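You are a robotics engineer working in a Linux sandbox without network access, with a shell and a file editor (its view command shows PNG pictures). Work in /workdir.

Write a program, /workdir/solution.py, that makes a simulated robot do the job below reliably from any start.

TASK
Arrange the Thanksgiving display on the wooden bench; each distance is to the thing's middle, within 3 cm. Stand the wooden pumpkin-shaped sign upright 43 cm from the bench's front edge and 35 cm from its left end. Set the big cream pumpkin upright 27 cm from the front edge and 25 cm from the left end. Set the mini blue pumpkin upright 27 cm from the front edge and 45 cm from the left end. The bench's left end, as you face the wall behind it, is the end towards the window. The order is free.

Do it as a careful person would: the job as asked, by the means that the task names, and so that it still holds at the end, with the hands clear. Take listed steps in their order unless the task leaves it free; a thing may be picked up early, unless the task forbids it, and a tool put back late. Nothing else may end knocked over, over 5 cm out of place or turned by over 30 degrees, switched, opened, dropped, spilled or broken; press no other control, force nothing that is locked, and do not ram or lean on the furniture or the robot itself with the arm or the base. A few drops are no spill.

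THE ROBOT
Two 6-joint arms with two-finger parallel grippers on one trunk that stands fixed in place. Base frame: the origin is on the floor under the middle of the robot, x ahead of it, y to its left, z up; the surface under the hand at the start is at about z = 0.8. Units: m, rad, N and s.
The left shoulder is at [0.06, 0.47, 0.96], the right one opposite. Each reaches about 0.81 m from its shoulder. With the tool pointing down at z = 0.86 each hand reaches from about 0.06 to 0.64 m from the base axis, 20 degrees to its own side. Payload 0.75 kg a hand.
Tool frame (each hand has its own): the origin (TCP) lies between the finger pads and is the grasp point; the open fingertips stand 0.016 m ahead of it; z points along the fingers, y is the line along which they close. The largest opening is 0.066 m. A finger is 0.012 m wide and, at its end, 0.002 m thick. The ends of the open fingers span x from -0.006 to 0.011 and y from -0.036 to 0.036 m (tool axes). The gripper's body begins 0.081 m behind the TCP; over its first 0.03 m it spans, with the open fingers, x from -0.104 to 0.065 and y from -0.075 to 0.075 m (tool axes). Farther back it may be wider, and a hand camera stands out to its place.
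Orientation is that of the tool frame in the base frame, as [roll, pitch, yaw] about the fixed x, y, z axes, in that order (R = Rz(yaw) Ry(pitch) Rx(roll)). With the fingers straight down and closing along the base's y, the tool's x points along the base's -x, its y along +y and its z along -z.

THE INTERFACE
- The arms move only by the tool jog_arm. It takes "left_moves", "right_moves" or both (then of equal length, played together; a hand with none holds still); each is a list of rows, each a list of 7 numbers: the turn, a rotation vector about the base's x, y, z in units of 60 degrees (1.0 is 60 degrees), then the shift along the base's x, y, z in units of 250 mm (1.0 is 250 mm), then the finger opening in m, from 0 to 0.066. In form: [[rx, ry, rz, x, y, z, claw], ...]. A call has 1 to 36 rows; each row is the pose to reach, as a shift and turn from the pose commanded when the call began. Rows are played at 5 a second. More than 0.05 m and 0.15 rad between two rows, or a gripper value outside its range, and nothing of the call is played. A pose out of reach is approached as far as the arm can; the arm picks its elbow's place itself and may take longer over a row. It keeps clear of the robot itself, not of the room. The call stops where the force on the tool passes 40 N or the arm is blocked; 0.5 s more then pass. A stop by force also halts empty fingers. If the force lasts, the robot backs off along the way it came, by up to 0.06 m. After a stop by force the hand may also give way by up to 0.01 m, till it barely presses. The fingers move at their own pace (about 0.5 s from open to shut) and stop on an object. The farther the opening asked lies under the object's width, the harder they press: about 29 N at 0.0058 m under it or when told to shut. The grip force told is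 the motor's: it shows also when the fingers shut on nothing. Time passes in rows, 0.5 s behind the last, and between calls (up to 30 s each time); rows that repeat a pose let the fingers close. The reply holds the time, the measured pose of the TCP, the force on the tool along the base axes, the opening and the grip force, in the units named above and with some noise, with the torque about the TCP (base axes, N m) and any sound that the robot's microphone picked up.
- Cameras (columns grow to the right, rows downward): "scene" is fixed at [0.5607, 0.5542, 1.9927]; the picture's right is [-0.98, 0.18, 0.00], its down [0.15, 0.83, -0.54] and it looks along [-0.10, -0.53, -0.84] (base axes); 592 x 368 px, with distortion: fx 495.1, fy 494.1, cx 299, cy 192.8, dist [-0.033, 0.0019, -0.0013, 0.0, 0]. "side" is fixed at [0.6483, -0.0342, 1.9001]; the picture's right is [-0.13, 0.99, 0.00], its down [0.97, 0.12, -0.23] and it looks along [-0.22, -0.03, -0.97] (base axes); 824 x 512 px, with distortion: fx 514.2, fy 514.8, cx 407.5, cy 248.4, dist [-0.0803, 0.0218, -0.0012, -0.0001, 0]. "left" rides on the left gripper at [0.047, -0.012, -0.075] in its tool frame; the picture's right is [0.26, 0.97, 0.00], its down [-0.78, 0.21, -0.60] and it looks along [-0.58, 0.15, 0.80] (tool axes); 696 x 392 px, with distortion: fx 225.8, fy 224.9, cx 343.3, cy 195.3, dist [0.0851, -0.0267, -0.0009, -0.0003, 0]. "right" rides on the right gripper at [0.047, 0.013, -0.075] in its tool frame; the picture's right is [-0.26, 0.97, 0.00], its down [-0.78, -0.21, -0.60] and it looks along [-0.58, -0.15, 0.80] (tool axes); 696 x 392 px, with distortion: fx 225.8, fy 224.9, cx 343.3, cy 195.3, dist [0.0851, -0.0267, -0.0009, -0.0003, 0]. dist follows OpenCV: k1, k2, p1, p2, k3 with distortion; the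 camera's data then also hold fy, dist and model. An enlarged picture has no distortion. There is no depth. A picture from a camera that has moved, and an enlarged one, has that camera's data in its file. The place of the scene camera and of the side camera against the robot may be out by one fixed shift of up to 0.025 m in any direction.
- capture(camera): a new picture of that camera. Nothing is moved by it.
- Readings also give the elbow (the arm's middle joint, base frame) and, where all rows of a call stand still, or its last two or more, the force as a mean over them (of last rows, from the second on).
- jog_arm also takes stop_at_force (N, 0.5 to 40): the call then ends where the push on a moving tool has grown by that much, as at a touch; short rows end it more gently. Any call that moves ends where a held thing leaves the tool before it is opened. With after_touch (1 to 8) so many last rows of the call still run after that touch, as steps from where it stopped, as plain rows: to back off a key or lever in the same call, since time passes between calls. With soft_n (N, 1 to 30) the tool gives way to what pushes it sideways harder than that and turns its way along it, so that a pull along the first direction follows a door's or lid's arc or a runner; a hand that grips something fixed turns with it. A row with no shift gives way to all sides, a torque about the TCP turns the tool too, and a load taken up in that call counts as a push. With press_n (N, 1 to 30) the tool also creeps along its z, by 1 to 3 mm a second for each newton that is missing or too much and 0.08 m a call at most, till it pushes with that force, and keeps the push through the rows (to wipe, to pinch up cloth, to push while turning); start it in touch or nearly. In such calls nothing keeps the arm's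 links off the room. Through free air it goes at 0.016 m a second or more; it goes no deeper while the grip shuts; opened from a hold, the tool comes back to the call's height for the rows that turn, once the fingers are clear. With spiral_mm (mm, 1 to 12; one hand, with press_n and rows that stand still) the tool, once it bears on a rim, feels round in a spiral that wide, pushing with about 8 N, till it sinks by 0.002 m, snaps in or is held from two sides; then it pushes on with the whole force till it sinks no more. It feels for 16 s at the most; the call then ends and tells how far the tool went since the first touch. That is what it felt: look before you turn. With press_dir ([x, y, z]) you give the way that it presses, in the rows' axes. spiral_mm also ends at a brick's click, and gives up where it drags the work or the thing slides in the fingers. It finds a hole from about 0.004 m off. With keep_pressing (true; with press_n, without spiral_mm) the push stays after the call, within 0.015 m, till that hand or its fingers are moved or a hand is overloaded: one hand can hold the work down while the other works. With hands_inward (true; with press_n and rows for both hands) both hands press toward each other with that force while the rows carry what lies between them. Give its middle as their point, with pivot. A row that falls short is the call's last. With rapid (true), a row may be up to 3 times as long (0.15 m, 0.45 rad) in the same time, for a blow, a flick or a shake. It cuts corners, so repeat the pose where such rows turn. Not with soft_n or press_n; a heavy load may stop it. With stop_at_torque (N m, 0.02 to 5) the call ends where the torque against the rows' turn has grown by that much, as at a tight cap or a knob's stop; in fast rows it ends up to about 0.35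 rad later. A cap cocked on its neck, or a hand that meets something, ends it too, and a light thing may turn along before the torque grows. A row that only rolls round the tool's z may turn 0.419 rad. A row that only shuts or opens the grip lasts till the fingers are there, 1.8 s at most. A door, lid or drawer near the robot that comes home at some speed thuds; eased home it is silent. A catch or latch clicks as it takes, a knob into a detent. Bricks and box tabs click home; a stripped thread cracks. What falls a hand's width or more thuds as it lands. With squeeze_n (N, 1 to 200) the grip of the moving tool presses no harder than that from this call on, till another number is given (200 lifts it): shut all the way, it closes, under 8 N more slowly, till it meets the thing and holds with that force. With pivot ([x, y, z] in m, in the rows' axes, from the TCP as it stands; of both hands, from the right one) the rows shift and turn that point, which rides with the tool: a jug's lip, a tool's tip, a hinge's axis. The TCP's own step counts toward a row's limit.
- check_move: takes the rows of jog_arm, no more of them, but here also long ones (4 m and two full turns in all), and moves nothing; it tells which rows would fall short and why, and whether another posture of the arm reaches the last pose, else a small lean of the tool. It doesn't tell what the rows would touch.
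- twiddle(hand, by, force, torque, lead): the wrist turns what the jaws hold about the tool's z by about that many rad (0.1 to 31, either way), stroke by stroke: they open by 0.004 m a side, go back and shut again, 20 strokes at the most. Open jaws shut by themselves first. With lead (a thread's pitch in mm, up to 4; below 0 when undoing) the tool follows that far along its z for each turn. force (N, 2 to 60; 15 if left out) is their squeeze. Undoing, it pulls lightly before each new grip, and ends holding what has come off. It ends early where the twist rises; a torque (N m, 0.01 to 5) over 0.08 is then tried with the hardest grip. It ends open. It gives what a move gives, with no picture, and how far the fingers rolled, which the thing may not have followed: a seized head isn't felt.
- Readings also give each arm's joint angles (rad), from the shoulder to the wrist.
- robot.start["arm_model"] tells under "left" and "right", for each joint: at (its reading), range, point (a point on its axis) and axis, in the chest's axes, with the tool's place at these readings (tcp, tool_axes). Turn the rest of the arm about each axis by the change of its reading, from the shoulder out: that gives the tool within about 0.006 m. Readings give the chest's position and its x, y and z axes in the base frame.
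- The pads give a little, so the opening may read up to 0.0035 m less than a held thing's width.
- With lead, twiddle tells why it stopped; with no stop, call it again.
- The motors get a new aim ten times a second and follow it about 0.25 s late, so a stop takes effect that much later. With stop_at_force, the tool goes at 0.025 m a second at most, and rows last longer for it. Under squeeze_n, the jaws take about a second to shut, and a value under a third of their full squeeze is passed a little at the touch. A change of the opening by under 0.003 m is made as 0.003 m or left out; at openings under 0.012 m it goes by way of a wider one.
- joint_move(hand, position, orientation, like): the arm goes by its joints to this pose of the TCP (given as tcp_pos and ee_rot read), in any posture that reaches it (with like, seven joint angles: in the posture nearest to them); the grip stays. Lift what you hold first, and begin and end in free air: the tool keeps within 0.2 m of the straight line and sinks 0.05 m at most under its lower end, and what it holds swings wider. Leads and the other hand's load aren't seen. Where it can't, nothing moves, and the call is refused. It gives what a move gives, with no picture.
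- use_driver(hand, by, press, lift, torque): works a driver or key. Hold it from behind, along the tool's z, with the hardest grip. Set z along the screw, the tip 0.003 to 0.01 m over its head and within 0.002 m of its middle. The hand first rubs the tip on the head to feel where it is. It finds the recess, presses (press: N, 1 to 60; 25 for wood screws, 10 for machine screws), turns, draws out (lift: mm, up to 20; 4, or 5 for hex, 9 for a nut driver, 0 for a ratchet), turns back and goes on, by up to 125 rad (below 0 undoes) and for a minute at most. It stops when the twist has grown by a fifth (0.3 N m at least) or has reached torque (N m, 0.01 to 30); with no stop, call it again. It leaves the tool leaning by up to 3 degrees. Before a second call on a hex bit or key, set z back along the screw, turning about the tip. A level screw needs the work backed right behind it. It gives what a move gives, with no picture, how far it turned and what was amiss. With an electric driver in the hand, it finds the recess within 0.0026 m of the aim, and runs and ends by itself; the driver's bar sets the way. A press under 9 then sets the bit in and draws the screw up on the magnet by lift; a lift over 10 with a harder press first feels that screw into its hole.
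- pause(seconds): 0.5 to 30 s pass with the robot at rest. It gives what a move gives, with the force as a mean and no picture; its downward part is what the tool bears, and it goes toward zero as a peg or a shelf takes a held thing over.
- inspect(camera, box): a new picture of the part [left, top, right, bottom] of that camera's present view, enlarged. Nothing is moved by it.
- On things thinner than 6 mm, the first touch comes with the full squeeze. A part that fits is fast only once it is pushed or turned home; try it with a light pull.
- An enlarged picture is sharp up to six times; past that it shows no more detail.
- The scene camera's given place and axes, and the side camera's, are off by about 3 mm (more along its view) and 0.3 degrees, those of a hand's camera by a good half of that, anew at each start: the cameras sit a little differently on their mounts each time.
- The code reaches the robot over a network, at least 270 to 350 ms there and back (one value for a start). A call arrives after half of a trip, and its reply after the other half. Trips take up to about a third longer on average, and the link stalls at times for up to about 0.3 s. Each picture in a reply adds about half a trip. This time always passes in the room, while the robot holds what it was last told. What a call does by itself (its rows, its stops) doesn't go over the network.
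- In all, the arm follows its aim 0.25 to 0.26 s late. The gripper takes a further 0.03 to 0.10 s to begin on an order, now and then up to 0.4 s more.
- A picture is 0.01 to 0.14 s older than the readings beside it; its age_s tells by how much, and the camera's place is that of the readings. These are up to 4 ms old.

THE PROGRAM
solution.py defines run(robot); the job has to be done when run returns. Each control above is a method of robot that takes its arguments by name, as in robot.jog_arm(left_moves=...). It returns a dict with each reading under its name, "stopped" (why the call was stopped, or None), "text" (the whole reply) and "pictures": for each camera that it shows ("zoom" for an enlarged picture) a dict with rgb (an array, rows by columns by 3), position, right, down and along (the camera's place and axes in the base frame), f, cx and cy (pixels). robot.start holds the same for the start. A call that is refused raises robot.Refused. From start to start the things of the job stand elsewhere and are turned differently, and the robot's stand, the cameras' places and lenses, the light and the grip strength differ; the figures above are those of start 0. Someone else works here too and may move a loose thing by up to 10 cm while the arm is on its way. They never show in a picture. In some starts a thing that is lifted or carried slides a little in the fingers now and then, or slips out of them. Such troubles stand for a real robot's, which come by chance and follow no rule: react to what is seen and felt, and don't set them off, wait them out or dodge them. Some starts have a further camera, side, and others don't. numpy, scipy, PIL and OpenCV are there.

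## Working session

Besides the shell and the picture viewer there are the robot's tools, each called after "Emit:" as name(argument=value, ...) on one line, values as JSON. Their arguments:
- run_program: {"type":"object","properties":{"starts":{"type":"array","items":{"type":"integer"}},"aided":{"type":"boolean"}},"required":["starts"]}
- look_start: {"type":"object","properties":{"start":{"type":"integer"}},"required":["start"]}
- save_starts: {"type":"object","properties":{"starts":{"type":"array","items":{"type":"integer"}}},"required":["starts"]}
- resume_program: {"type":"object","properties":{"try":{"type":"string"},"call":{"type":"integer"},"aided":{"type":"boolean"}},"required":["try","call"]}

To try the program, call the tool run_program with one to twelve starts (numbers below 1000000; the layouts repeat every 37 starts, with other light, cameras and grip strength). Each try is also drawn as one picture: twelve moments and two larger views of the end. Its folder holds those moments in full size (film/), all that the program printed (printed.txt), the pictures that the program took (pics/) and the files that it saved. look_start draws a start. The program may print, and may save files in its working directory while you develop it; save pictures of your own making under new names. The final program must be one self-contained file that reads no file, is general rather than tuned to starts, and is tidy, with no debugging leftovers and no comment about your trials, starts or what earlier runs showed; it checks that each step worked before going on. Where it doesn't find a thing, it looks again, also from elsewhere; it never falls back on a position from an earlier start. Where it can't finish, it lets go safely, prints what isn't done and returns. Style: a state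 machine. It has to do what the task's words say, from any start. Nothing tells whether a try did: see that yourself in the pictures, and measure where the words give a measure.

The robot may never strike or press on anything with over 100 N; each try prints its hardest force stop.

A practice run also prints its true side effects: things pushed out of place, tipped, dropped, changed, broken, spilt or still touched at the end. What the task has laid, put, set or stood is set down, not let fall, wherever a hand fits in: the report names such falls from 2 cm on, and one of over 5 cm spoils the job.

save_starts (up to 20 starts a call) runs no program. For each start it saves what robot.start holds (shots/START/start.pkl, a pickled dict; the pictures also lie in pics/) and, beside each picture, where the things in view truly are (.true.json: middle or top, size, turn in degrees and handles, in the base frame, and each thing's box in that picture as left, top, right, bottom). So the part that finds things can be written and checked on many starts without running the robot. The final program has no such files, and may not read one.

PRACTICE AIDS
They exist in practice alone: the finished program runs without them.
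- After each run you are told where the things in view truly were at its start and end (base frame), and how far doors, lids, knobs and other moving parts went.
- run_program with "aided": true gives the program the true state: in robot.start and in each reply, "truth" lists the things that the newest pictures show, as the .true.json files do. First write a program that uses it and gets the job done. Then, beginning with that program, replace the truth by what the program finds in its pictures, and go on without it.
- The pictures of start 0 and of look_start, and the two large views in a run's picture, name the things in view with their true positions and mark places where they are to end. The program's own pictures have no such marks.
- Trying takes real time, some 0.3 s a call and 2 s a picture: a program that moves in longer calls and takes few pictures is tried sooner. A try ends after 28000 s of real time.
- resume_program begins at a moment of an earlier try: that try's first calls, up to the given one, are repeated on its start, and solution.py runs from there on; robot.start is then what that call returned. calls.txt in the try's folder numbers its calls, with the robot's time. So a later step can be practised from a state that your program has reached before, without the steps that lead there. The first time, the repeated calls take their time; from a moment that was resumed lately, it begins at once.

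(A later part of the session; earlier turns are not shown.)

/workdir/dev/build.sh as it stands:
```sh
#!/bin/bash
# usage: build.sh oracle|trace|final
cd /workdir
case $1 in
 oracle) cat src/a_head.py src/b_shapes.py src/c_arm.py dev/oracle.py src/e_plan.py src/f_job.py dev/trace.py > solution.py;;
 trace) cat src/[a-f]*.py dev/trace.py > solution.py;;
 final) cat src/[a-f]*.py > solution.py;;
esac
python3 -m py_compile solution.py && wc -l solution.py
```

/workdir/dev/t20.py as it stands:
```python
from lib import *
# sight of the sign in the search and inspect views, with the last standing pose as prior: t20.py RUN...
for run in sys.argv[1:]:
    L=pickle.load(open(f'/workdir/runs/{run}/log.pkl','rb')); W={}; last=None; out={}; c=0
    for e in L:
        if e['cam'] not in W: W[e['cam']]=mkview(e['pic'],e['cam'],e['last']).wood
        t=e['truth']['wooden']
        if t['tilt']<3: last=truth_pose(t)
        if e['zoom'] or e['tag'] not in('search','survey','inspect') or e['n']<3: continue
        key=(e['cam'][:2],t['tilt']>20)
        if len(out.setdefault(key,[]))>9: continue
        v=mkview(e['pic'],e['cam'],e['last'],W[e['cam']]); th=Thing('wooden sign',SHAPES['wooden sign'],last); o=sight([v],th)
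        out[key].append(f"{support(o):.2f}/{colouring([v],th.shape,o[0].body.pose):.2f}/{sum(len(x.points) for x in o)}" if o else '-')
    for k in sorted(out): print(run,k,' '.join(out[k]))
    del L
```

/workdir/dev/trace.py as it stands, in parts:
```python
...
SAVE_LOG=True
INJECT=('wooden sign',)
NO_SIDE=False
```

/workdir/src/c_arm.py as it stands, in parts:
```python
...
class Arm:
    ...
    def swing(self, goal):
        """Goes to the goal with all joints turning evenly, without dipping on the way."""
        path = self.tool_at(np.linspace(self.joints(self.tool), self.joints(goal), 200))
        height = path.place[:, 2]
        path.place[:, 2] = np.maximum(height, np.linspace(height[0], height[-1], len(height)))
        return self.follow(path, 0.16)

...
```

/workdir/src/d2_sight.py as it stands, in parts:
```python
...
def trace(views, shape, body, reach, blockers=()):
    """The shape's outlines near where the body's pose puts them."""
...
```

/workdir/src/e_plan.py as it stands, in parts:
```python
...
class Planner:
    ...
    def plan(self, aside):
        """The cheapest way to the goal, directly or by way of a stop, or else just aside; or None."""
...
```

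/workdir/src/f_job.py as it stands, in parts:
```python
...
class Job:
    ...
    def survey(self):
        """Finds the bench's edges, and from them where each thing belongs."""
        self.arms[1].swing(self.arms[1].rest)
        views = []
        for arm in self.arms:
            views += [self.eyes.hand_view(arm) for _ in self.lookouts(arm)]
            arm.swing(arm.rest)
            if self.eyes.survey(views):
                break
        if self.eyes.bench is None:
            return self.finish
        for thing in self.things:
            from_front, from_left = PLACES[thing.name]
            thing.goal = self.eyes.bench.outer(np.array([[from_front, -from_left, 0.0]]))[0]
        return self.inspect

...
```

Emit:
run_program(starts=[3100,3206,3208,3209,3210,3211], aided=true)

```text
start 3100: the program ran to its end; ended at 854 s after 487 calls; force stops 0; side effects: none; picture: runs/027_start3100/film.png
truly, at the start (base frame, m): wooden pumpkin sign middle [0.541, -0.201, 0.922], turned 0.0 degrees; decorating bench middle [0.666, -0.64, 0.4], turned 0.0 degrees; cream pumpkin middle [0.271, -0.007, 0.856], turned 33.0 degrees; mini pumpkin middle [0.304, -0.166, 0.83], turned 106.0 degrees; left bench drawer middle [0.407, -0.027, 0.669], slid to 0.0 (shut 0.0, open 0.36)
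truly, at the end (base frame, m): wooden pumpkin sign middle [0.63, 0.016, 0.922], turned 11.0 degrees; decorating bench middle [0.666, -0.64, 0.4], turned 0.0 degrees; cream pumpkin middle [0.47, 0.126, 0.856], turned 41.0 degrees; mini pumpkin middle [0.47, -0.08, 0.83], turned 107.0 degrees
truly, parts that move: left bench drawer slides from 0 (shut) to 360 (open) mm: 0 at the start, 0 to 0 on the way, 0 at the end
                                                                                                                                                                                                                                                                                                                                                                                                                                                                                                                                                                                                                                                                                                                                                                                                                                                                                                                                                                                                                                                                                                                                                                                                                                                                                                                                                                                                                                                                                                                                                                                                                                                                                                                                                                                                                                                                                                                                                                                                                                                       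                                                                                                                                                                                                                                                                                                                                                                                                                                                                         
END cream [0 6] t0 wooden [ 0 -4] t1 mini [0 0] t0 tries [1, 8, 1]

start 3206: the program ran to its end; ended at 1044 s after 469 calls; force stops 0; side effects: thankful sign tipped; thankful sign was dropped, not set down; wooden pumpkin sign was let fall 6 cm into its place; picture: runs/027_start3206/film.png
truly, at the start (base frame, m): wooden pumpkin sign middle [0.543, -0.103, 0.922], turned 0.0 degrees; decorating bench middle [0.666, -0.54, 0.4], turned 0.0 degrees; cream pumpkin middle [0.266, 0.102, 0.856], turned 130.0 degrees; mini pumpkin middle [0.305, -0.095, 0.83], turned -34.0 degrees; tall foam gourd middle [0.35, -0.9, 0.869], turned 0.0 degrees; middle bench drawer middle [0.407, -0.54, 0.669], slid to 0.0 (shut 0.0, open 0.36); fabric maple leaf middle [0.515, -0.963, 0.8], its own corners [[0.556, -0.949, 0.8], [0.478, -0.939, 0.8], [0.469, -0.983, 0.8], [0.554, -0.994, 0.8]], 100% lying open; left bench drawer middle [0.407, 0.073, 0.669], slid to 0.0 (shut 0.0, open 0.36); tall foam gourd middle [0.35, -1.051, 0.869], turned 0.0 degrees
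truly, at the end (base frame, m): wooden pumpkin sign middle [0.493, -0.212, 0.822], turned 0.0 degrees; decorating bench middle [0.666, -0.54, 0.4], turned 0.0 degrees; cream pumpkin middle [0.463, 0.23, 0.856], turned 129.0 degrees; mini pumpkin middle [0.472, 0.018, 0.83], turned -19.0 degrees; tall foam gourd middle [0.35, -0.9, 0.869], turned 0.0 degrees; middle bench drawer middle [0.407, -0.54, 0.669], slid to 0.0 (shut 0.0, open 0.36)
truly, parts that move: middle bench drawer slides from 0 (shut) to 360 (open) mm: 0 at the start, 0 to 0 on the way, 0 at the end; left bench drawer slides from 0 (shut) to 360 (open) mm: 0 at the start, 0 to 0 on the way, 0 at the end
                                                                                                                                                                                                                                                                                                                                                                                                                                                                                                                                                                                                                                                                                                                                                                                                                                                                                                                                                                                                                                                                                                                                                                                                                                                                                                                                                                                                                                                                                                                                                                                                                                                                                                                                                                                   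                                                                                                                                                                                                                                                                                                                                                                                                                                                                                                                                                                                                                                                                                                                                    
END cream [-7 10] t0 wooden [-137 -332] t81 mini [ 2 -2] t0 tries [2, 9, 1]

start 3208: the program ran to its end; ended at 879 s after 516 calls; force stops 0; side effects: none; picture: runs/027_start3208/film.png
truly, at the start (base frame, m): wooden pumpkin sign middle [0.578, -0.272, 0.922], turned 0.0 degrees; decorating bench middle [0.666, -0.64, 0.4], turned 0.0 degrees; cream pumpkin middle [0.371, -0.105, 0.856], turned -164.0 degrees; mini pumpkin middle [0.337, -0.259, 0.83], turned 14.0 degrees
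truly, at the end (base frame, m): wooden pumpkin sign middle [0.628, 0.013, 0.922], turned 12.0 degrees; decorating bench middle [0.666, -0.64, 0.4], turned 0.0 degrees; cream pumpkin middle [0.466, 0.123, 0.856], turned -126.0 degrees; mini pumpkin middle [0.469, -0.077, 0.83], turned 20.0 degrees
truly, parts that move: left bench drawer slides from 0 (shut) to 360 (open) mm: 0 at the start, 0 to 0 on the way, 0 at the end
                                                                                                                                                                                                                                                                                                                                                                                                                                                                                                                                                                                                                                                                                                                                                                                                                                                                                                                                                                                                                                                                                                                                                                                                                                                                                                                                                                                                                                                                                                                                                                                                                                                                                                                                                                                                                                                                                                                                                                                                                                                  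                                                                                                                                                                                                                                                                                                                                                                                                                                                                          
END cream [-4  3] t0 wooden [-2 -7] t1 mini [-1  3] t0 tries [3, 6, 1]

start 3209: the program ran to its end; ended at 953 s after 569 calls; force stops 4, the hardest at 40 N; side effects: none; picture: runs/027_start3209/film.png
truly, at the start (base frame, m): wooden pumpkin sign middle [0.555, -0.374, 0.922], turned 0.0 degrees; decorating bench middle [0.666, -0.69, 0.4], turned 0.0 degrees; cream pumpkin middle [0.326, -0.199, 0.856], turned 0.0 degrees; mini pumpkin middle [0.335, -0.367, 0.83], turned 4.0 degrees; tall foam gourd middle [0.35, -1.05, 0.869], turned 0.0 degrees; left bench drawer middle [0.407, -0.077, 0.669], slid to 0.0 (shut 0.0, open 0.36)
truly, at the end (base frame, m): wooden pumpkin sign middle [0.63, -0.03, 0.922], turned 64.0 degrees; decorating bench middle [0.666, -0.69, 0.4], turned 0.0 degrees; cream pumpkin middle [0.469, 0.073, 0.856], turned 45.0 degrees; mini pumpkin middle [0.471, -0.126, 0.83], turned 0.0 degrees
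truly, parts that move: left bench drawer slides from 0 (shut) to 360 (open) mm: 0 at the start, 0 to 0 on the way, 0 at the end; middle bench drawer slides from 0 (shut) to 360 (open) mm: 0 at the start, 0 to 0 on the way, 0 at the end
                                                                                                                                                                                                                                                                                                                                                                                                                                                                                                                                                                                                                                                                                                                                                                                                                                                                                                                                                                                                                                                                                                                                                                                                                                                                                                                                                                                                                                                                                                                                                                                                                                                                                                                                                                                                                                                                                                                                                                                                                                                                                                                                                                                                                                                   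                                                                                                                                                                                                                                                                             
END cream [-1  3] t0 wooden [0 0] t1 mini [1 4] t0 tries [5, 5, 1]

start 3210: the program ran to its end; ended at 1863 s after 856 calls; force stops 1, the hardest at 40 N; side effects: thankful sign tipped; picture: runs/027_start3210/film.png
truly, at the start (base frame, m): wooden pumpkin sign middle [0.48, -0.088, 0.922], turned 0.0 degrees; decorating bench middle [0.666, -0.54, 0.4], turned 0.0 degrees; cream pumpkin middle [0.276, 0.103, 0.856], turned 150.0 degrees; mini pumpkin middle [0.284, -0.094, 0.83], turned -12.0 degrees; tall foam gourd middle [0.35, -0.9, 0.869], turned 0.0 degrees; left bench drawer middle [0.407, 0.073, 0.669], slid to 0.0 (shut 0.0, open 0.36); fabric maple leaf middle [0.515, -0.963, 0.8], its own corners [[0.556, -0.949, 0.8], [0.478, -0.939, 0.8], [0.469, -0.983, 0.8], [0.554, -0.994, 0.8]], 100% lying open; tall foam gourd middle [0.35, -1.051, 0.869], turned 0.0 degrees
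truly, at the end (base frame, m): wooden pumpkin sign middle [0.447, 0.199, 0.885], turned 9.0 degrees; decorating bench middle [0.666, -0.54, 0.4], turned 0.0 degrees; cream pumpkin middle [0.475, 0.31, 0.856], turned 146.0 degrees; mini pumpkin middle [0.467, 0.024, 0.83], turned -18.0 degrees; tall foam gourd middle [0.35, -0.9, 0.869], turned 0.0 degrees
truly, parts that move: left bench drawer slides from 0 (shut) to 360 (open) mm: 0 at the start, 0 to 0 on the way, 0 at the end; middle bench drawer slides from 0 (shut) to 360 (open) mm: 0 at the start, 0 to 0 on the way, 0 at the end
                                                                                                                                                                                                                                                                                                                                                                                                                                                                                                                                                                                                                                                                                                                                                                                                                                                                                                                                                                                                                                                                                                                                                                                                                                                                                                                                                                                                                                                                                                                                                                                                                                                                                                                                                                                                                                                                         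                                                                                                                                                                                                                                                                                                                                                                                                                                                                                                                                                                                                                                             
END cream [ 5 90] t0 wooden [-183   79] t63 mini [-3  4] t0 tries [1, 12, 7]

start 3211: the program ran to its end; ended at 727 s after 435 calls; force stops 0; side effects: none; picture: runs/027_start3211/film.png
truly, at the start (base frame, m): wooden pumpkin sign middle [0.541, -0.201, 0.922], turned 0.0 degrees; decorating bench middle [0.666, -0.64, 0.4], turned 0.0 degrees; cream pumpkin middle [0.271, -0.007, 0.856], turned 33.0 degrees; mini pumpkin middle [0.304, -0.166, 0.83], turned 106.0 degrees
truly, at the end (base frame, m): wooden pumpkin sign middle [0.63, 0.013, 0.922], turned 12.0 degrees; decorating bench middle [0.666, -0.64, 0.4], turned 0.0 degrees; cream pumpkin middle [0.464, 0.123, 0.856], turned 53.0 degrees; mini pumpkin middle [0.468, -0.077, 0.83], turned 107.0 degrees
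                                                                                                                                                                                                                                                                                                                                                                                                                                                                                                                                                                                                                                                                                                                                                                                                                                                                                                                                                                                                                                                                                                                                                                                                                                                                                                                                                                                                                                                                                                                                                                                                                                                                                                                                                                                                                                                                                                                                                                                                                                                                                                                                                                                                                                                                                                                                                                                                                                                                                                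                            
END cream [-6  3] t0 wooden [ 0 -7] t1 mini [-2  3] t0 tries [1, 6, 1]
```

```bash
cd /workdir && python3 dev/sum.py 027 | cut -c1-190; grep -c INJECT runs/027*/printed.txt; for r in 027_start3206 027_start3210; do echo "=== $r"; grep -v '^\s*$' runs/$r/printed.txt | awk '/^PLAN/{buf=""} {buf=buf"\n"$0} /wooden.* t[2-8][0-9]\]/{ if(!done){print buf; done=1} }' | cut -c1-190 | tail -28; done
```

```text
027_start3100 ['END cream [0 6] t0 wooden [ 0 -4] t1 mini [0 0] t0 tries [1, 8, 1]'] ['853s']
    cream left fin 63 az -59>-54 rel -180 D 0.459 yaw 126 w12 F13  z 14..17 dz -3..0 tilt 4/4 sup 0.48 0.48 slid 3 n7 
    wooden right RELAY 44 az 8>8 rel 8 D 0.512 yaw 0 w15 F12   ENDS@get_clear SLIP
    wooden right RELAY 38 az 21>36 rel 21 D 0.473 yaw 15 w16 F10  z 9..9 dz -1..-1 tilt 2/2 sup 0.56 0.65 slid 2 n1  ENDS@get_clear SLIP
    wooden right RELAY 38 az -6>-6 rel -7 D 0.519 yaw 1 w16 F9  z 11..11 dz -1..-1 tilt 1/1 sup 0.48 0.63 slid 1 n1  ENDS@get_clear
    wooden right RELAY 38 az -23>-8 rel -21 D 0.513 yaw 13 w15 F14  z 8..8 dz -1..-1 tilt 1/1 sup 0.44 0.64 slid 1 n1  ENDS@get_clear
    wooden right RELAY 44 az 34>49 rel 39 D 0.489 yaw 10 w15 F8  z 11..11 dz -1..-1 tilt 3/3 sup 0.46 0.66 slid 1 n1  ENDS@get_clear
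    wooden right RELAY 50 az 7>22 rel 9 D 0.507 yaw 12 w16 F22  z 9..15 dz -2..-2 tilt 1/1 sup 0.35 0.65 slid 4 n2  ENDS@get_clear MOVED
    wooden right RELAY 38 az 19>34 rel 21 D 0.479 yaw 12 w22 F13  z 14..18 dz -3..-1 tilt 2/1 sup 0.50 0.51 slid 2 n11 
    wooden left fin 26 az -31>-31 rel -42 D 0.560 yaw 12 w22 F27  z 10..16 dz -1..2 tilt 3/1 sup 0.52 0.27 slid 2 n13 
    mini right fin 63 az -0>-0 rel 0 D 0.509 yaw -0 w57 F13  z 13..16 dz -1..0 tilt 1/1 sup 0.65 0.00 slid 1 n6 
027_start3206 ['Not done: the wooden sign was not found standing upright.', 'END cream [-7 10] t0 wooden [-137 -332] t81 mini [ 2 -2] t0 tries [2, 9, 1]'] ['1044s']
    cream left fin 63 az 43>43 rel -180 D 0.488 yaw -137 w0 F12   ENDS@get_clear SLIP
    cream left fin 72 az 41>36 rel -180 D 0.486 yaw -144 w12 F20  z 1..13 dz 1..6 tilt 2/1 sup 0.47 0.58 slid 6 n9 
    wooden right RELAY 38 az 22>22 rel 21 D 0.518 yaw 1 w16 F13   ENDS@get_clear SLIP
    wooden right RELAY 38 az 36>36 rel 35 D 0.505 yaw 1 w14 F16  z 8..8 dz 2..2 tilt 3/3 sup 0.49 0.48 slid 1 n1  ENDS@get_clear LEVEL SLIP
    wooden right RELAY 38 az 8>23 rel 7 D 0.529 yaw 15 w16 F16  z 9..9 dz 2..2 tilt 1/1 sup 0.35 0.58 slid 1 n1  ENDS@get_clear
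    wooden right RELAY 38 az 47>47 rel 48 D 0.493 yaw -2 w16 F19  z 8..19 dz -5..-1 tilt 7/2 sup 0.44 0.42 slid 2 n2  ENDS@get_clear UNSEEN SEARCH
    wooden left fin 32 az -72>-52 rel -152 D 0.537 yaw 100  F23   ENDS@approach UNSEEN AHEADFAIL SEARCH
    mini left fin 54 az -50>-35 rel -50 D 0.516 yaw 15 w57 F19  z 9..14 dz 1..2 tilt 1/1 sup 0.65 0.58 slid 2 n7  UNSEEN SEARCH
    wooden left fin 32 az -64>-49 rel -143 D 0.533 yaw 95  F17   ENDS@approach UNSEEN AHEADFAIL SEARCH
    wooden left fin 32 az -72>-47 rel -152 D 0.535 yaw 105  F16   ENDS@approach UNSEEN AHEADFAIL SEARCH
    wooden left fin 32 az -72>-52 rel -152 D 0.537 yaw 100  F18   ENDS@approach UNSEEN AHEADFAIL SEARCH
    wooden left fin 32 az -47>-42 rel -126 D 0.529 yaw 85  F22   ENDS@approach UNSEEN AHEADFAIL SEARCH
027_start3208 ['END cream [-4  3] t0 wooden [-2 -7] t1 mini [-1  3] t0 tries [3, 6, 1]'] ['878s']
    cream left fin 45 az -72>-72 rel 0 D 0.531 yaw -72  F18   ENDS@approach MOVED
    cream right RELAY 72 az -65>-35 rel 10 D 0.526 yaw -45 w12 F19  z 10..20 dz -3..1 tilt 1/0 sup 0.33 0.36 slid 6 n7 
    cream left fin 63 az -52>-47 rel 0 D 0.523 yaw -47 w12 F12  z 12..15 dz 0..1 tilt 2/2 sup 0.48 0.35 slid 1 n6 
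    wooden right RELAY 44 az 8>8 rel 8 D 0.474 yaw 0 w16 F15  z 13..14 dz 0..1 tilt 1/1 sup 0.37 0.68 slid 2 n4  ENDS@get_clear SLIP
    wooden right RELAY 38 az -24>-9 rel -21 D 0.493 yaw 13 w22 F13  z 1..12 dz -1..2 tilt 3/0 sup 0.41 0.63 slid 25 n3  LEVEL INSECURE
    wooden right RELAY 44 az 19>34 rel 24 D 0.480 yaw 10 w22 F11  z 2..10 dz 0..0 tilt 2/1 sup 0.39 0.66 slid 14 n3  INSECURE
    wooden right RELAY 44 az -9>6 rel -8 D 0.482 yaw 14 w16 F13  z 12..13 dz 1..2 tilt 2/1 sup 0.49 0.63 slid 1 n4  ENDS@get_clear
    wooden right RELAY 38 az 32>47 rel 35 D 0.451 yaw 12 w22 F13  z 11..15 dz -1..1 tilt 3/1 sup 0.38 0.57 slid 5 n9 
    wooden left fin 20 az -29>-29 rel -40 D 0.551 yaw 12 w22 F17  z 13..15 dz -1..2 tilt 2/1 sup 0.42 0.59 slid 6 n13 
    mini right fin 72 az -0>5 rel 0 D 0.517 yaw 5 w57 F15  z 11..16 dz 1..2 tilt 1/1 sup 0.61 0.00 slid 1 n6 
027_start3209 ['END cream [-1  3] t0 wooden [0 0] t1 mini [1 4] t0 tries [5, 5, 1]'] ['952s']
    cream right RELAY 72 az -269>-254 rel 0 D 0.489 yaw 106  F5   ENDS@align MOVED AHEADFAIL
    cream right RELAY 72 az -81>-51 rel -170 D 0.505 yaw 119 w7 F10  z 13..14 dz -2..1 tilt 5/4 sup 0.32 0.29 slid 4 n6 
    cream left fin 54 az -48>-53 rel -180 D 0.522 yaw 127 w9 F17  z 3..12 dz -3..-1 tilt 8/8 sup 0.38 0.46 slid 12 n3  INSECURE
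    cream left fin 63 az -50>-50 rel -180 D 0.516 yaw 130 w0 F17  z 16..16 dz -2..-1 tilt 7/7 sup 0.48 0.45 slid 6 n3  ENDS@get_clear SLIP
    cream left fin 72 az -55>-50 rel -180 D 0.518 yaw 130 w8 F15  z 17..17 dz -3..0 tilt 4/3 sup 0.43 0.46 slid 2 n3 
    wooden right fin 26 az -42>23 rel -42 D 0.553 yaw 65 w17 F11  z 0..12 dz 1..2 tilt 1/1 sup 0.54 0.67 slid 2 n2  LEVEL
    wooden right fin 26 az -32>23 rel -31 D 0.556 yaw 54 w19 F12  z 2..13 dz 0..1 tilt 2/1 sup 0.49 0.63 slid 13 n4  INSECURE
    wooden right fin 20 az -51>14 rel -51 D 0.549 yaw 66 w22 F12  z 5..13 dz -1..9 tilt 5/0 sup 0.34 0.52 slid 11 n7  LEVEL INSECURE
    wooden right fin 26 az 49>54 rel 42 D 0.563 yaw 12 w18 F8  z 10..14 dz 0..0 tilt 2/2 sup 0.53 0.63 slid 2 n3  LEVEL
    wooden right fin 32 az -27>33 rel -33 D 0.566 yaw 65 w22 F32  z 0..15 dz -5..1 tilt 2/1 sup 0.48 0.23 slid 2 n24  FORCE
    mini right fin 72 az 60>55 rel 60 D 0.481 yaw -5 w55 F14  z 12..16 dz -2..1 tilt 1/1 sup 0.60 0.44 slid 1 n7 
027_start3210 ['Not done: the cream pumpkin stands 9 cm from its place.', 'Not done: the wooden sign stands 26 cm from its place.', 'END cream [ 5 90] t0 wooden [-183   79] t63 mini [-3  4] 
    cream left fin 72 az 61>51 rel -180 D 0.492 yaw -129 w12 F16  z 17..18 dz -4..-2 tilt 1/0 sup 0.43 0.40 slid 4 n7 
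    wooden right RELAY 38 az 21>21 rel 21 D 0.520 yaw 0 w16 F15  z 13..16 dz -2..-1 tilt 2/2 sup 0.54 0.60 slid 2 n6  ENDS@get_clear
    wooden left fin 32 az -37>-17 rel -33 D 0.525 yaw 16 w17 F18  z 12..12 dz -1..2 tilt 1/1 sup 0.53 0.54 slid 1 n3  LEVEL
    wooden left fin 32 az -43>-28 rel -45 D 0.515 yaw 17 w19 F17  z 12..12 dz 1..2 tilt 3/2 sup 0.44 0.54 slid 3 n3  LEVEL
    wooden left fin 32 az -40>-25 rel -45 D 0.518 yaw 20 w16 F16  z 9..10 dz 1..2 tilt 3/0 sup 0.37 0.54 slid 2 n2  ENDS@get_clear UNSEEN SEARCH
    mini right RELAY 72 az -260>-245 rel 100 D 0.408 yaw 15 w57 F19  z 13..15 dz 0..0 tilt 1/0 sup 0.58 0.00 slid 1 n5  UNSEEN SEARCH
    mini right RELAY 72 az 34>34 rel 20 D 0.406 yaw 14 w55 F18  z 12..16 dz 0..0 tilt 1/0 sup 0.58 0.00 slid 2 n3  UNSEEN SEARCH
    mini right RELAY 72 az 34>34 rel 20 D 0.406 yaw 14 w56 F10  z 8..16 dz 0..0 tilt 1/1 sup 0.59 0.00 slid 2 n4  UNSEEN SEARCH
    wooden left fin 32 az 11>-34 rel 33 D 0.527 yaw -67  F11   ENDS@approach UNSEEN AHEADFAIL SEARCH
    wooden left fin 32 az -90>-55 rel -68 D 0.513 yaw 13  F10   ENDS@approach UNSEEN AHEADFAIL SEARCH
    wooden left fin 32 az 11>-34 rel 33 D 0.527 yaw -67  F8   ENDS@approach UNSEEN AHEADFAIL SEARCH
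    wooden left fin 32 az 23>-32 rel 45 D 0.530 yaw -77  F6   ENDS@approach UNSEEN AHEADFAIL SEARCH
    wooden left fin 38 az -29>1 rel -7 D 0.560 yaw 8  F17   ENDS@approach UNSEEN AHEADFAIL SEARCH
    wooden left fin 38 az -0>-45 rel 21 D 0.553 yaw -67  F8   ENDS@approach UNSEEN AHEADFAIL SEARCH
    wooden left fin 26 az -97>-62 rel -76 D 0.508 yaw 13  F9   ENDS@approach UNSEEN AHEADFAIL SEARCH
    wooden left fin 38 az -82>-47 rel -60 D 0.527 yaw 13  F7   ENDS@approach UNSEEN AHEADFAIL SEARCH
    mini right fin 54 az 84>59 rel 70 D 0.524 yaw -11 w56 F13  z 12..16 dz -3..1 tilt 2/2 sup 0.50 0.21 slid 1 n6  MOVED UNSEEN SEARCH
    mini right fin 54 az 27>42 rel 30 D 0.524 yaw 12  F17   ENDS@align UNSEEN FORCE SEARCH
    mini left fin 63 az -43>-33 rel -40 D 0.532 yaw 7 w56 F22  z 1..14 dz 0..1 tilt 2/1 sup 0.54 0.14 slid 2 n12  MOVED UNSEEN SEARCH
    mini left fin 63 az -12>-22 rel -20 D 0.528 yaw -2 w53 F17  z 2..17 dz -1..0 tilt 1/1 sup 0.56 0.18 slid 3 n6  UNSEEN SEARCH
027_start3211 ['END cream [-6  3] t0 wooden [ 0 -7] t1 mini [-2  3] t0 tries [1, 6, 1]'] ['726s']
    cream left fin 63 az -57>-52 rel 180 D 0.452 yaw 128 w9 F16  z 5..16 dz -2..1 tilt 9/8 sup 0.46 0.46 slid 6 n7 
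    wooden right RELAY 38 az 21>21 rel 21 D 0.480 yaw -0 w13 F12  z 12..16 dz 0..0 tilt 1/0 sup 0.50 0.67 slid 2 n3  ENDS@get_clear SLIP
    wooden right RELAY 38 az -16>-1 rel -7 D 0.508 yaw 6 w19 F12  z 3..15 dz -2..0 tilt 5/0 sup 0.44 0.59 slid 20 n4  LEVEL INSECURE
    wooden right RELAY 44 az 6>21 rel 8 D 0.490 yaw 13 w19 F15  z 0..10 dz 1..1 tilt 1/0 sup 0.46 0.61 slid 23 n3  INSECURE
    wooden right RELAY 38 az 35>35 rel 35 D 0.477 yaw 0 w15 F15  z 10..13 dz 0..1 tilt 3/1 sup 0.48 0.63 slid 2 n2  ENDS@get_clear
    wooden right RELAY 44 az -11>4 rel -8 D 0.507 yaw 12 w22 F18  z 11..15 dz 0..1 tilt 1/1 sup 0.51 0.63 slid 3 n9 
    wooden left fin 26 az -30>-30 rel -42 D 0.555 yaw 12 w22 F26  z 10..17 dz -2..1 tilt 7/1 sup 0.39 0.54 slid 4 n13 
    mini right fin 63 az 0>0 rel 0 D 0.506 yaw 0 w56 F17  z 13..14 dz 0..1 tilt 1/1 sup 0.66 0.00 slid 3 n6 
runs/027_start3100/printed.txt:4
runs/027_start3206/printed.txt:3
runs/027_start3208/printed.txt:4
runs/027_start3209/printed.txt:4
runs/027_start3210/printed.txt:4
runs/027_start3211/printed.txt:4
=== 027_start3206

PLAN wooden sign right final=False pitch 38 az 47>47 rel 48 D 0.493 to [0.45 0.  ] yaw -2
213 399s approach R [ 0.299 -0.559  1.102] w55.9 F1 Fz1   
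214 405s approach R [ 0.435 -0.134  1.097] w55.9 F6 Fz0   
217 408s approach R [ 0.435 -0.133  1.078] w55.9 F6 Fz-0   
     ahead True 0.47 E [ 18   1 -16] [-1.3 -0.8 -3.8] est-true [  2 -10   0] yaw 2 z 0/0 tilt 0/1 off [-6.9  5.4 69.1]
221 412s align R [ 0.447 -0.121  1.07 ] w55.9 F4 Fz1   
     ahead True 0.44 E [ 17   3 -13] [-1.2  0.1 -3.7] est-true [  2 -10   0] yaw 2 z 0/0 tilt 0/1 off [ 2.1 -0.6 53.6]
223 415s align R [ 0.465 -0.11   1.051] w55.9 F7 Fz2   
     ahead True 0.45 E [ 16   0 -11] [-0.9  1.4 -3.9] est-true [  2 -10   0] yaw 2 z 0/0 tilt 0/1 off [-0.3  3.1 28.2]
225 418s align R [ 0.478 -0.093  1.032] w55.9 F6 Fz-4   
226 420s align R [ 0.482 -0.094  1.035] w55.9 F7 Fz3   
     ahead True 0.49 E [14 -3 -9] [-0.4  2.2 -3.8] est-true [  2 -10   0] yaw 2 z 0/0 tilt 0/1 off [0.4 2.6 4.5]
228 422s take R [ 0.482 -0.09   1.031] w55.9 F2 Fz-1   
229 425s take R [ 0.483 -0.092  1.031] w22.9 F2 Fz-0    [wooden [ 0.506 -0.1    0.922] y0 t1]
230 428s lift R [ 0.481 -0.091  1.041] w21.8 F7 Fz-4    [wooden [ 0.495 -0.096  0.93 ] y4 t7]
     load 0.44 0.42 E [ 14  -2 -12] [ 2.2  4.9 -0.5] est-true [ 2 -3 -2] yaw -2 z 7/8 tilt 6/7 grip [-10  -2 222] slid 2 
234 432s carry R [ 0.479 -0.094  1.048] w21.6 F6 Fz-5    [wooden [ 0.503 -0.105  0.941] y0 t2]
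     load 0.45 0.53 E [ 17  -5 -13] [ 3.6  4.2 -0.1] est-true [ 3 -3 -6] yaw -2 z 14/19 tilt 2/2 grip [-10  -2 222] slid 2 
INJECT rows 1+2 of 7 claw 22.9 move [17. -2.  1.]
238 436s carry R [ 0.498 -0.096  1.058] w15.8 F13 Fz2    [wooden [ 0.493 -0.212  0.822] y0 t81]
=== 027_start3210

PLAN wooden sign left final=True pitch 32 az -40>-25 rel -45 D 0.518 to [0.623 0.133] yaw 20
219 375s approach L [0.298 0.558 1.101] w56.2 F1 Fz0   
220 382s approach L [0.399 0.026 1.098] w56.2 F5 Fz2   
223 386s approach L [0.396 0.022 1.07 ] w56.2 F2 Fz-0   
     ahead True 0.39 E [ -9 -10   3] [-2.9  0.4 -0.3] est-true [-1  3  0] yaw 0 z -0/0 tilt 0/1 off [ 4.  14.1 94.3]
227 391s align L [0.437 0.016 1.048] w56.2 F9 Fz-4   
     ahead True 0.38 E [-10  -9   3] [-3.2  0.2  0. ] est-true [-1  3  0] yaw -0 z -0/0 tilt 0/1 off [-0.7 -2.1 50.7]
229 394s align L [0.454 0.004 1.033] w56.2 F4 Fz-3   
     ahead True 0.40 E [-10  -8   3] [-3.6  0.1  0.2] est-true [-1  3  0] yaw -0 z -0/0 tilt 0/1 off [-0.7  0.8 26.4]
231 397s align L [ 0.474 -0.007  1.018] w56.2 F5 Fz-3   
     ahead True 0.36 E [-11  -7   3] [-3.8 -0.4  0.3] est-true [-1  3  0] yaw -0 z -0/0 tilt 0/1 off [-1.7 -0.3 -0.1]
233 400s take L [ 0.475 -0.005  1.02 ] w22.4 F2 Fz0    [wooden [ 0.475 -0.027  0.922] y3 t1]
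234 403s lift L [ 0.475 -0.005  1.028] w22.2 F9 Fz-5    [wooden [ 0.472 -0.029  0.932] y4 t3]
     load 0.37 0.54 E [-9 -8  5] [-4.2  0.9  1.2] est-true [0 3 1] yaw 0 z 11/10 tilt 3/3 grip [-10   0 222] slid 1 
238 407s carry L [ 0.471 -0.007  1.028] w22.2 F12 Fz-11    [wooden [ 0.471 -0.03   0.93 ] y4 t0]
     load 0.48 0.55 E [-9 -8  5] [-4.3  1.2  0.9] est-true [0 3 2] yaw 0 z 11/9 tilt 1/0 grip [-10   0 222] slid 2 
INJECT rows 1+3 of 7 claw 23.2 move [13. 12.  3.]
242 411s carry L [0.486 0.004 1.041] w15.5 F5 Fz-5    [cream [0.469 0.225 0.856] y136 t0] [wooden [0.46  0.094 0.878] y6 t67]
```

```bash
cd /workdir/dev && sed -i 's/if len(out.setdefault(key,\[\]))>9: continue/if len(out.setdefault(key,[]))>19: continue/' t20.py && (python3 t20.py 027_start3206 > /tmp/a.txt; python3 t20.py 027_start3210 >/tmp/b.txt; cat /tmp/a.txt /tmp/b.txt | grep True); grep -v '^\s*$' ../runs/027_start3206/printed.txt | grep -A22 '^238 ' | cut -c1-200
```

```text
027_start3206 ('le', True) - - 0.35/0.26/57 - - - - - - - - - - - - - - - - -
027_start3206 ('ri', True) - - - - - - - - - -
027_start3206 ('sc', True) - - - - - - -
027_start3206 ('si', True) 0.27/0.62/82 - 0.27/0.57/71 - 0.27/0.59/71 - -
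027_start3210 ('le', True) - - - - 0.29/0.68/64 - - - - 0.29/0.60/32 - 0.29/0.47/86 - - 0.32/0.62/30 - - - - -
027_start3210 ('ri', True) - - - - - - - - - - - - - - -
027_start3210 ('sc', True) - 0.26/0.64/119 - - 0.28/0.58/119 - 0.27/0.58/184 - - - - - - - - -
027_start3210 ('si', True) - - - - - - - - - - - - - - - -
238 436s carry R [ 0.498 -0.096  1.058] w15.8 F13 Fz2    [wooden [ 0.493 -0.212  0.822] y0 t81]
     find 0.46 E [ 19  -9 -13] [ 3.4  4.  -0.1] est-true [ 20  93 128] yaw 3 z 28/-100 tilt 3/81 lean [ 1.7 -2.9] grip [  8  -4 218]
242 441s get_clear R [ 0.503 -0.105  1.062] w15.8 F6 Fz-0   
     find 0.48 E [ 18  -7 -12] [3.9 4.2 0.7] est-true [ 21  86 130] yaw 6 z 29/-100 tilt 5/81 lean [-1.9 -4.6] grip [  5  -8 221]
246 446s get_clear R [ 0.498 -0.124  1.063] w15.8 F6 Fz0   
     find 0.43 E [ 16  -6 -11] [ 3.7  4.6 -0.1] est-true [ 13  74 128] yaw 4 z 28/-100 tilt 8/81 lean [-5.6 -5.3] grip [ -3 -15 224]
250 453s get_clear R [ 0.476 -0.146  1.063] w15.8 F2 Fz-2   
251 455s get_clear R [ 0.477 -0.146  1.064] w27.7 F2 Fz-1   
252 458s get_clear R [ 0.477 -0.147  1.094] w27.7 F6 Fz3   
253 461s release R [ 0.477 -0.147  1.094] w56.3 F6 Fz3   
254 465s withdraw R [ 0.41  -0.183  1.154] w56.3 F2 Fz2   
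255 467s rise R [ 0.41  -0.183  1.154] w56.3 F1 Fz1   
256 473s park R [ 0.301 -0.557  1.1  ] w56.3 F3 Fz2   
     look False c  [  0 -12   0] yaw -2 | w UNSEEN [-18  39 100] yaw 3 | m  [  3 -11   0] yaw 4
259 478s search L [0.298 0.559 1.102] w65.9 F3 Fz1   
260 483s search L [0.241 0.202 1.117] w65.9 F10 Fz-8   
     look None c  [  0 -12   0] yaw -2 | w UNSEEN [-18  39 100] yaw 3 | m  [  3 -11   0] yaw 4
262 488s search L [0.33  0.158 1.12 ] w65.9 F19 Fz10   
     look None c  [  0 -12   0] yaw -2 | w UNSEEN [-18  39 100] yaw 3 | m  [  3 -11   0] yaw 4
264 494s search L [0.319 0.131 1.12 ] w65.9 F18 Fz-12   
     look None c  [  0 -12   0] yaw -2 | w  [-135  603  100] yaw 80 | m  [  3 -11   0] yaw 4
266 501s search L [0.299 0.559 1.103] w65.9 F6 Fz-5   
     study wooden sign 0.05 est-true [-135  603  100] yaw 80 z 0/-100 tilt 0/81
```

```bash
cd /workdir && for k in cream wooden; do grep -h "study $k" runs/02[2-7]*/printed.txt | awk '{t=$NF; split(t,a,"/"); print (a[2]>20?"fallen":"up"), $4}' | sort | awk '{s[$1]=s[$1]" "$2} END{for(k in s) print k, substr(s[k],1,200), "...", substr(s[k],length(s[k])-30)}'; done
```

```text
up  0.18 0.20 0.21 0.22 0.25 0.26 0.26 0.26 0.26 0.27 0.27 0.27 0.28 0.28 0.28 0.28 0.28 0.29 0.30 0.30 0.30 0.30 0.30 0.31 0.31 0.32 0.32 0.32 0.32 0.32 0.32 0.32 0.33 0.33 0.33 0.33 0.33 0.33 0.33 0.33 ... 9 0.39 0.40 0.40 0.40 0.40 0.41
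fallen  0.04 0.05 0.05 0.05 0.05 0.07 0.07 0.07 0.07 0.07 0.07 0.07 0.08 0.08 0.08 0.08 0.08 0.08 0.08 0.08 0.08 0.08 0.08 0.08 0.08 0.08 0.08 0.10 0.10 0.10 0.10 0.10 0.10 0.10 0.11 0.11 0.11 0.11 0.11 0.11 ... 4 0.24 0.24 0.24 0.24 0.24 0.25
up  0.21 0.25 0.31 0.33 0.33 0.37 0.39 0.39 0.41 0.41 0.41 0.41 0.41 0.41 0.41 0.41 0.42 0.42 0.42 0.42 0.42 0.43 0.43 0.44 0.44 0.44 0.44 0.44 0.44 0.44 0.44 0.44 0.44 0.45 0.45 0.45 0.45 0.45 0.45 0.45 ... 8 0.58 0.58 0.59 0.59 0.59 0.61
```

```bash
cd /workdir && python3 - <<'EOF'
def sub(path, old, new):
    s=open(path).read()
    assert s.count(old)==1,(path,old,s.count(old))
    open(path,'w').write(s.replace(old,new))
sub('src/f_job.py','''                arm.swing(arm.rest)
        return self.choose
''','''                arm.swing(arm.rest)
        fallen = self.plan and not self.plan.thing.seen  # then it may lie anywhere in the way
        return self.finish if fallen else self.choose
''')
sub('dev/trace.py',"INJECT=('wooden sign',)","INJECT=()")
EOF
dev/build.sh trace; rm -f runs/02[567]*/log.pkl; df -h /workdir | tail -1
```

```text
1572 solution.py
/dev/vda        252G   17G   65G  21% /
```

Emit:
run_program(starts=[3112,3113,3114,3115,3116,3117,3118,3119,3120,3121,3122,3123], aided=true)

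```text
start 3112: the program ran to its end; ended at 475 s after 317 calls; force stops 0; side effects: none; picture: runs/028_start3112/film.png
truly, at the start (base frame, m): wooden pumpkin sign middle [0.645, -0.406, 0.922], turned 0.0 degrees; decorating bench middle [0.666, -0.69, 0.4], turned 0.0 degrees; cream pumpkin middle [0.306, -0.209, 0.856], turned -110.0 degrees; mini pumpkin middle [0.325, -0.414, 0.83], turned 42.0 degrees; left bench drawer middle [0.407, -0.077, 0.669], slid to 0.0 (shut 0.0, open 0.36)
truly, at the end (base frame, m): wooden pumpkin sign middle [0.631, -0.035, 0.922], turned 58.0 degrees; decorating bench middle [0.666, -0.69, 0.4], turned 0.0 degrees; cream pumpkin middle [0.468, 0.068, 0.856], turned -142.0 degrees; mini pumpkin middle [0.47, -0.128, 0.83], turned 32.0 degrees
truly, parts that move: left bench drawer slides from 0 (shut) to 360 (open) mm: 0 at the start, 0 to 0 on the way, 0 at the end; lantern door turns from 0 (shut) to 120 (open) degrees: 0 at the start, 0 to 0 on the way, 0 at the end
                                                                                                                                                                                                                                                                                                                                                                                                                                                                                                                                                                                                                                                                                                                                                                                                                                                                                                                                                                                                                                                                                                                                                                                                                                                                                                                                                                             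                                                                                                                                                                                                                                                                                                                                                                                                                                                                                                                                                                                                                                                                                                                                                                                                                                                                                                                                                                                                                                                                                                                                                 
END cream [-2 -2] t0 wooden [ 1 -5] t1 mini [0 2] t0 tries [2, 1, 1]

start 3113: the program ran to its end; ended at 727 s after 474 calls; force stops 0; side effects: none; picture: runs/028_start3113/film.png
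truly, at the start (base frame, m): wooden pumpkin sign middle [0.626, -0.424, 0.922], turned 0.0 degrees; decorating bench middle [0.666, -0.69, 0.4], turned 0.0 degrees; cream pumpkin middle [0.371, -0.227, 0.856], turned 88.0 degrees; mini pumpkin middle [0.392, -0.44, 0.83], turned -110.0 degrees; left bench drawer middle [0.407, -0.077, 0.669], slid to 0.0 (shut 0.0, open 0.36)
truly, at the end (base frame, m): wooden pumpkin sign middle [0.627, -0.043, 0.922], turned 70.0 degrees; decorating bench middle [0.666, -0.69, 0.4], turned 0.0 degrees; cream pumpkin middle [0.469, 0.07, 0.856], turned 62.0 degrees; mini pumpkin middle [0.468, -0.133, 0.83], turned -121.0 degrees
truly, parts that move: left bench drawer slides from 0 (shut) to 360 (open) mm: 0 at the start, 0 to 0 on the way, 0 at the end; lantern door turns from 0 (shut) to 120 (open) degrees: 0 at the start, 0 to 0 on the way, 0 at the end
                                                                                                                                                                                                                                                                                                                                                                                                                                                                                                                                                                                                                                                                                                                                                                                                                                                                                                                                                                                                                                                                                                                                                                                                                                                                                                                                                                                                                                                                                                                                      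                                                                                                                                                                                                                                                                                                                                                                                                                                                                                                                                                                                                                                                                                                                                                                                                                                                                                                                                                                                    
END cream [-1  0] t0 wooden [ -3 -13] t1 mini [-2 -3] t0 tries [4, 2, 1]

start 3114: the program ran to its end; ended at 497 s after 316 calls; force stops 0; side effects: none; picture: runs/028_start3114/film.png
truly, at the start (base frame, m): wooden pumpkin sign middle [0.614, -0.25, 0.922], turned 0.0 degrees; decorating bench middle [0.666, -0.59, 0.4], turned 0.0 degrees; cream pumpkin middle [0.309, -0.044, 0.856], turned 36.0 degrees; mini pumpkin middle [0.327, -0.228, 0.83], turned 117.0 degrees; tall foam gourd middle [0.35, -0.95, 0.869], turned 0.0 degrees; tall foam gourd middle [0.35, -1.101, 0.869], turned 0.0 degrees; left bench drawer middle [0.407, 0.023, 0.669], slid to 0.0 (shut 0.0, open 0.36); middle bench drawer middle [0.407, -0.59, 0.669], slid to 0.0 (shut 0.0, open 0.36); fabric maple leaf middle [0.515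, -1.013, 0.8], its own corners [[0.556, -0.999, 0.8], [0.478, -0.989, 0.8], [0.469, -1.033, 0.8], [0.554, -1.044, 0.8]], 100% lying open
truly, at the end (base frame, m): wooden pumpkin sign middle [0.631, 0.066, 0.922], turned 19.0 degrees; decorating bench middle [0.666, -0.59, 0.4], turned 0.0 degrees; cream pumpkin middle [0.47, 0.161, 0.856], turned 36.0 degrees; mini pumpkin middle [0.471, -0.032, 0.83], turned 124.0 degrees; middle bench drawer middle [0.407, -0.59, 0.669], slid to 0.0 (shut 0.0, open 0.36)
truly, parts that move: left bench drawer slides from 0 (shut) to 360 (open) mm: 0 at the start, 0 to 0 on the way, 0 at the end; middle bench drawer slides from 0 (shut) to 360 (open) mm: 0 at the start, 0 to 0 on the way, 0 at the end; lantern door turns from 0 (shut) to 120 (open) degrees: 0 at the start, 0 to 0 on the way, 0 at the end
                                                                                                                                                                                                                                                                                                                                                                                                                                                                                                                                                                                                                                                                                                                                                                                                                                                                                                                                                                                                                                                                                                                                                                                                                                                                                                                                                                                                                                                                                                                                                                                                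                                                                                                                                                                                                                                                                                                                                                                                                                                                                                                                                                                                                                                                                                                                                                                                                                                                                                                                            
END cream [ 0 -9] t0 wooden [ 1 -4] t1 mini [ 1 -2] t0 tries [1, 2, 2]

start 3115: the program ran to its end; ended at 462 s after 301 calls; force stops 0; side effects: none; picture: runs/028_start3115/film.png
truly, at the start (base frame, m): wooden pumpkin sign middle [0.589, -0.39, 0.922], turned 0.0 degrees; decorating bench middle [0.666, -0.69, 0.4], turned 0.0 degrees; cream pumpkin middle [0.369, -0.18, 0.856], turned 27.0 degrees; mini pumpkin middle [0.346, -0.396, 0.83], turned 138.0 degrees; left bench drawer middle [0.407, -0.077, 0.669], slid to 0.0 (shut 0.0, open 0.36)
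truly, at the end (base frame, m): wooden pumpkin sign middle [0.635, -0.033, 0.922], turned 66.0 degrees; decorating bench middle [0.666, -0.69, 0.4], turned 0.0 degrees; cream pumpkin middle [0.468, 0.071, 0.856], turned 31.0 degrees; mini pumpkin middle [0.47, -0.127, 0.83], turned 128.0 degrees
truly, parts that move: left bench drawer slides from 0 (shut) to 360 (open) mm: 0 at the start, 0 to 0 on the way, 0 at the end; lantern door turns from 0 (shut) to 120 (open) degrees: 0 at the start, 0 to 0 on the way, 0 at the end
                                                                                                                                                                                                                                                                                                                                                                                                                                                                                                                                                                                                                                                                                                                                                                                                                                                                                                                                                                                                                                                                                                                                                                                                                                                                                                                                                                                                                                                                                                                                                                                                                                                                                                                                                                                                                                                                                                                                          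                                                                                                                                                                                                                                                                                                                                                                                                                                                                                                                                                                                    
END cream [-2  1] t0 wooden [ 5 -3] t1 mini [0 3] t0 tries [2, 1, 1]

start 3116: the program ran to its end; ended at 447 s after 292 calls; force stops 0; side effects: none; picture: runs/028_start3116/film.png
truly, at the start (base frame, m): wooden pumpkin sign middle [0.445, -0.18, 0.922], turned 0.0 degrees; decorating bench middle [0.666, -0.64, 0.4], turned 0.0 degrees; cream pumpkin middle [0.286, -0.011, 0.856], turned -4.0 degrees; mini pumpkin middle [0.249, -0.168, 0.83], turned 152.0 degrees
truly, at the end (base frame, m): wooden pumpkin sign middle [0.629, 0.018, 0.922], turned 15.0 degrees; decorating bench middle [0.666, -0.64, 0.4], turned 0.0 degrees; cream pumpkin middle [0.47, 0.121, 0.856], turned 4.0 degrees; mini pumpkin middle [0.472, -0.081, 0.83], turned 163.0 degrees
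truly, parts that move: left bench drawer slides from 0 (shut) to 360 (open) mm: 0 at the start, 0 to 0 on the way, 0 at the end
                                                                                                                                                                                                                                                                                                                                                                                                                                                                                                                                                                                                                                                                                                                                                                                                                                                                                                                                                                                                                                                                                                                                                                                                                                                                                                                                                                                                                                                                                                                                                                                                                                                                                                                                                                                                                                                                                                                                                                                                                                                                                                                                                                                                                                                                                                                                                               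                                                                                                                                                               
END cream [0 1] t0 wooden [-1 -2] t1 mini [ 2 -1] t0 tries [1, 2, 1]

start 3117: the program ran to its end; ended at 362 s after 199 calls; force stops 0; side effects: none; picture: runs/028_start3117/film.png
truly, at the start (base frame, m): wooden pumpkin sign middle [0.565, -0.149, 0.922], turned 0.0 degrees; decorating bench middle [0.666, -0.69, 0.4], turned 0.0 degrees; cream pumpkin middle [0.364, 0.002, 0.856], turned -104.0 degrees; mini pumpkin middle [0.346, -0.147, 0.83], turned 90.0 degrees
truly, at the end (base frame, m): wooden pumpkin sign middle [0.626, -0.032, 0.922], turned 24.0 degrees; decorating bench middle [0.666, -0.69, 0.4], turned 0.0 degrees; cream pumpkin middle [0.465, 0.065, 0.856], turned -119.0 degrees; mini pumpkin middle [0.464, -0.13, 0.83], turned 93.0 degrees
                                                                                                                                                                                                                                                                                                                                                                                                                                                                                                                                                                                                                                                                                                                                                                                                                                                                                                                                                                                                                                                                                                                                                                                                                                                                                                                                                                                                                                                                              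                                                                                                                                                                                                                                                                                                                                                                                                                                                                                                                                                                                                                                                                                                                                                                                                                                                                                                                                                                                                                                              
END cream [-5 -5] t0 wooden [-4 -2] t1 mini [-6  0] t0 tries [1, 1, 2]

start 3118: the program ran to its end; ended at 476 s after 286 calls; force stops 0; side effects: none; picture: runs/028_start3118/film.png
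truly, at the start (base frame, m): wooden pumpkin sign middle [0.566, -0.191, 0.922], turned 0.0 degrees; decorating bench middle [0.666, -0.64, 0.4], turned 0.0 degrees; cream pumpkin middle [0.284, 0.002, 0.856], turned -137.0 degrees; mini pumpkin middle [0.301, -0.153, 0.83], turned 162.0 degrees; tall foam gourd middle [0.35, -1.0, 0.869], turned 0.0 degrees; middle bench drawer middle [0.407, -0.64, 0.669], slid to 0.0 (shut 0.0, open 0.36)
truly, at the end (base frame, m): wooden pumpkin sign middle [0.624, 0.01, 0.922], turned 13.0 degrees; decorating bench middle [0.666, -0.64, 0.4], turned 0.0 degrees; cream pumpkin middle [0.465, 0.127, 0.856], turned -146.0 degrees; mini pumpkin middle [0.47, -0.08, 0.83], turned 162.0 degrees
truly, parts that move: middle bench drawer slides from 0 (shut) to 360 (open) mm: 0 at the start, 0 to 0 on the way, 0 at the end; left bench drawer slides from 0 (shut) to 360 (open) mm: 0 at the start, 0 to 0 on the way, 0 at the end
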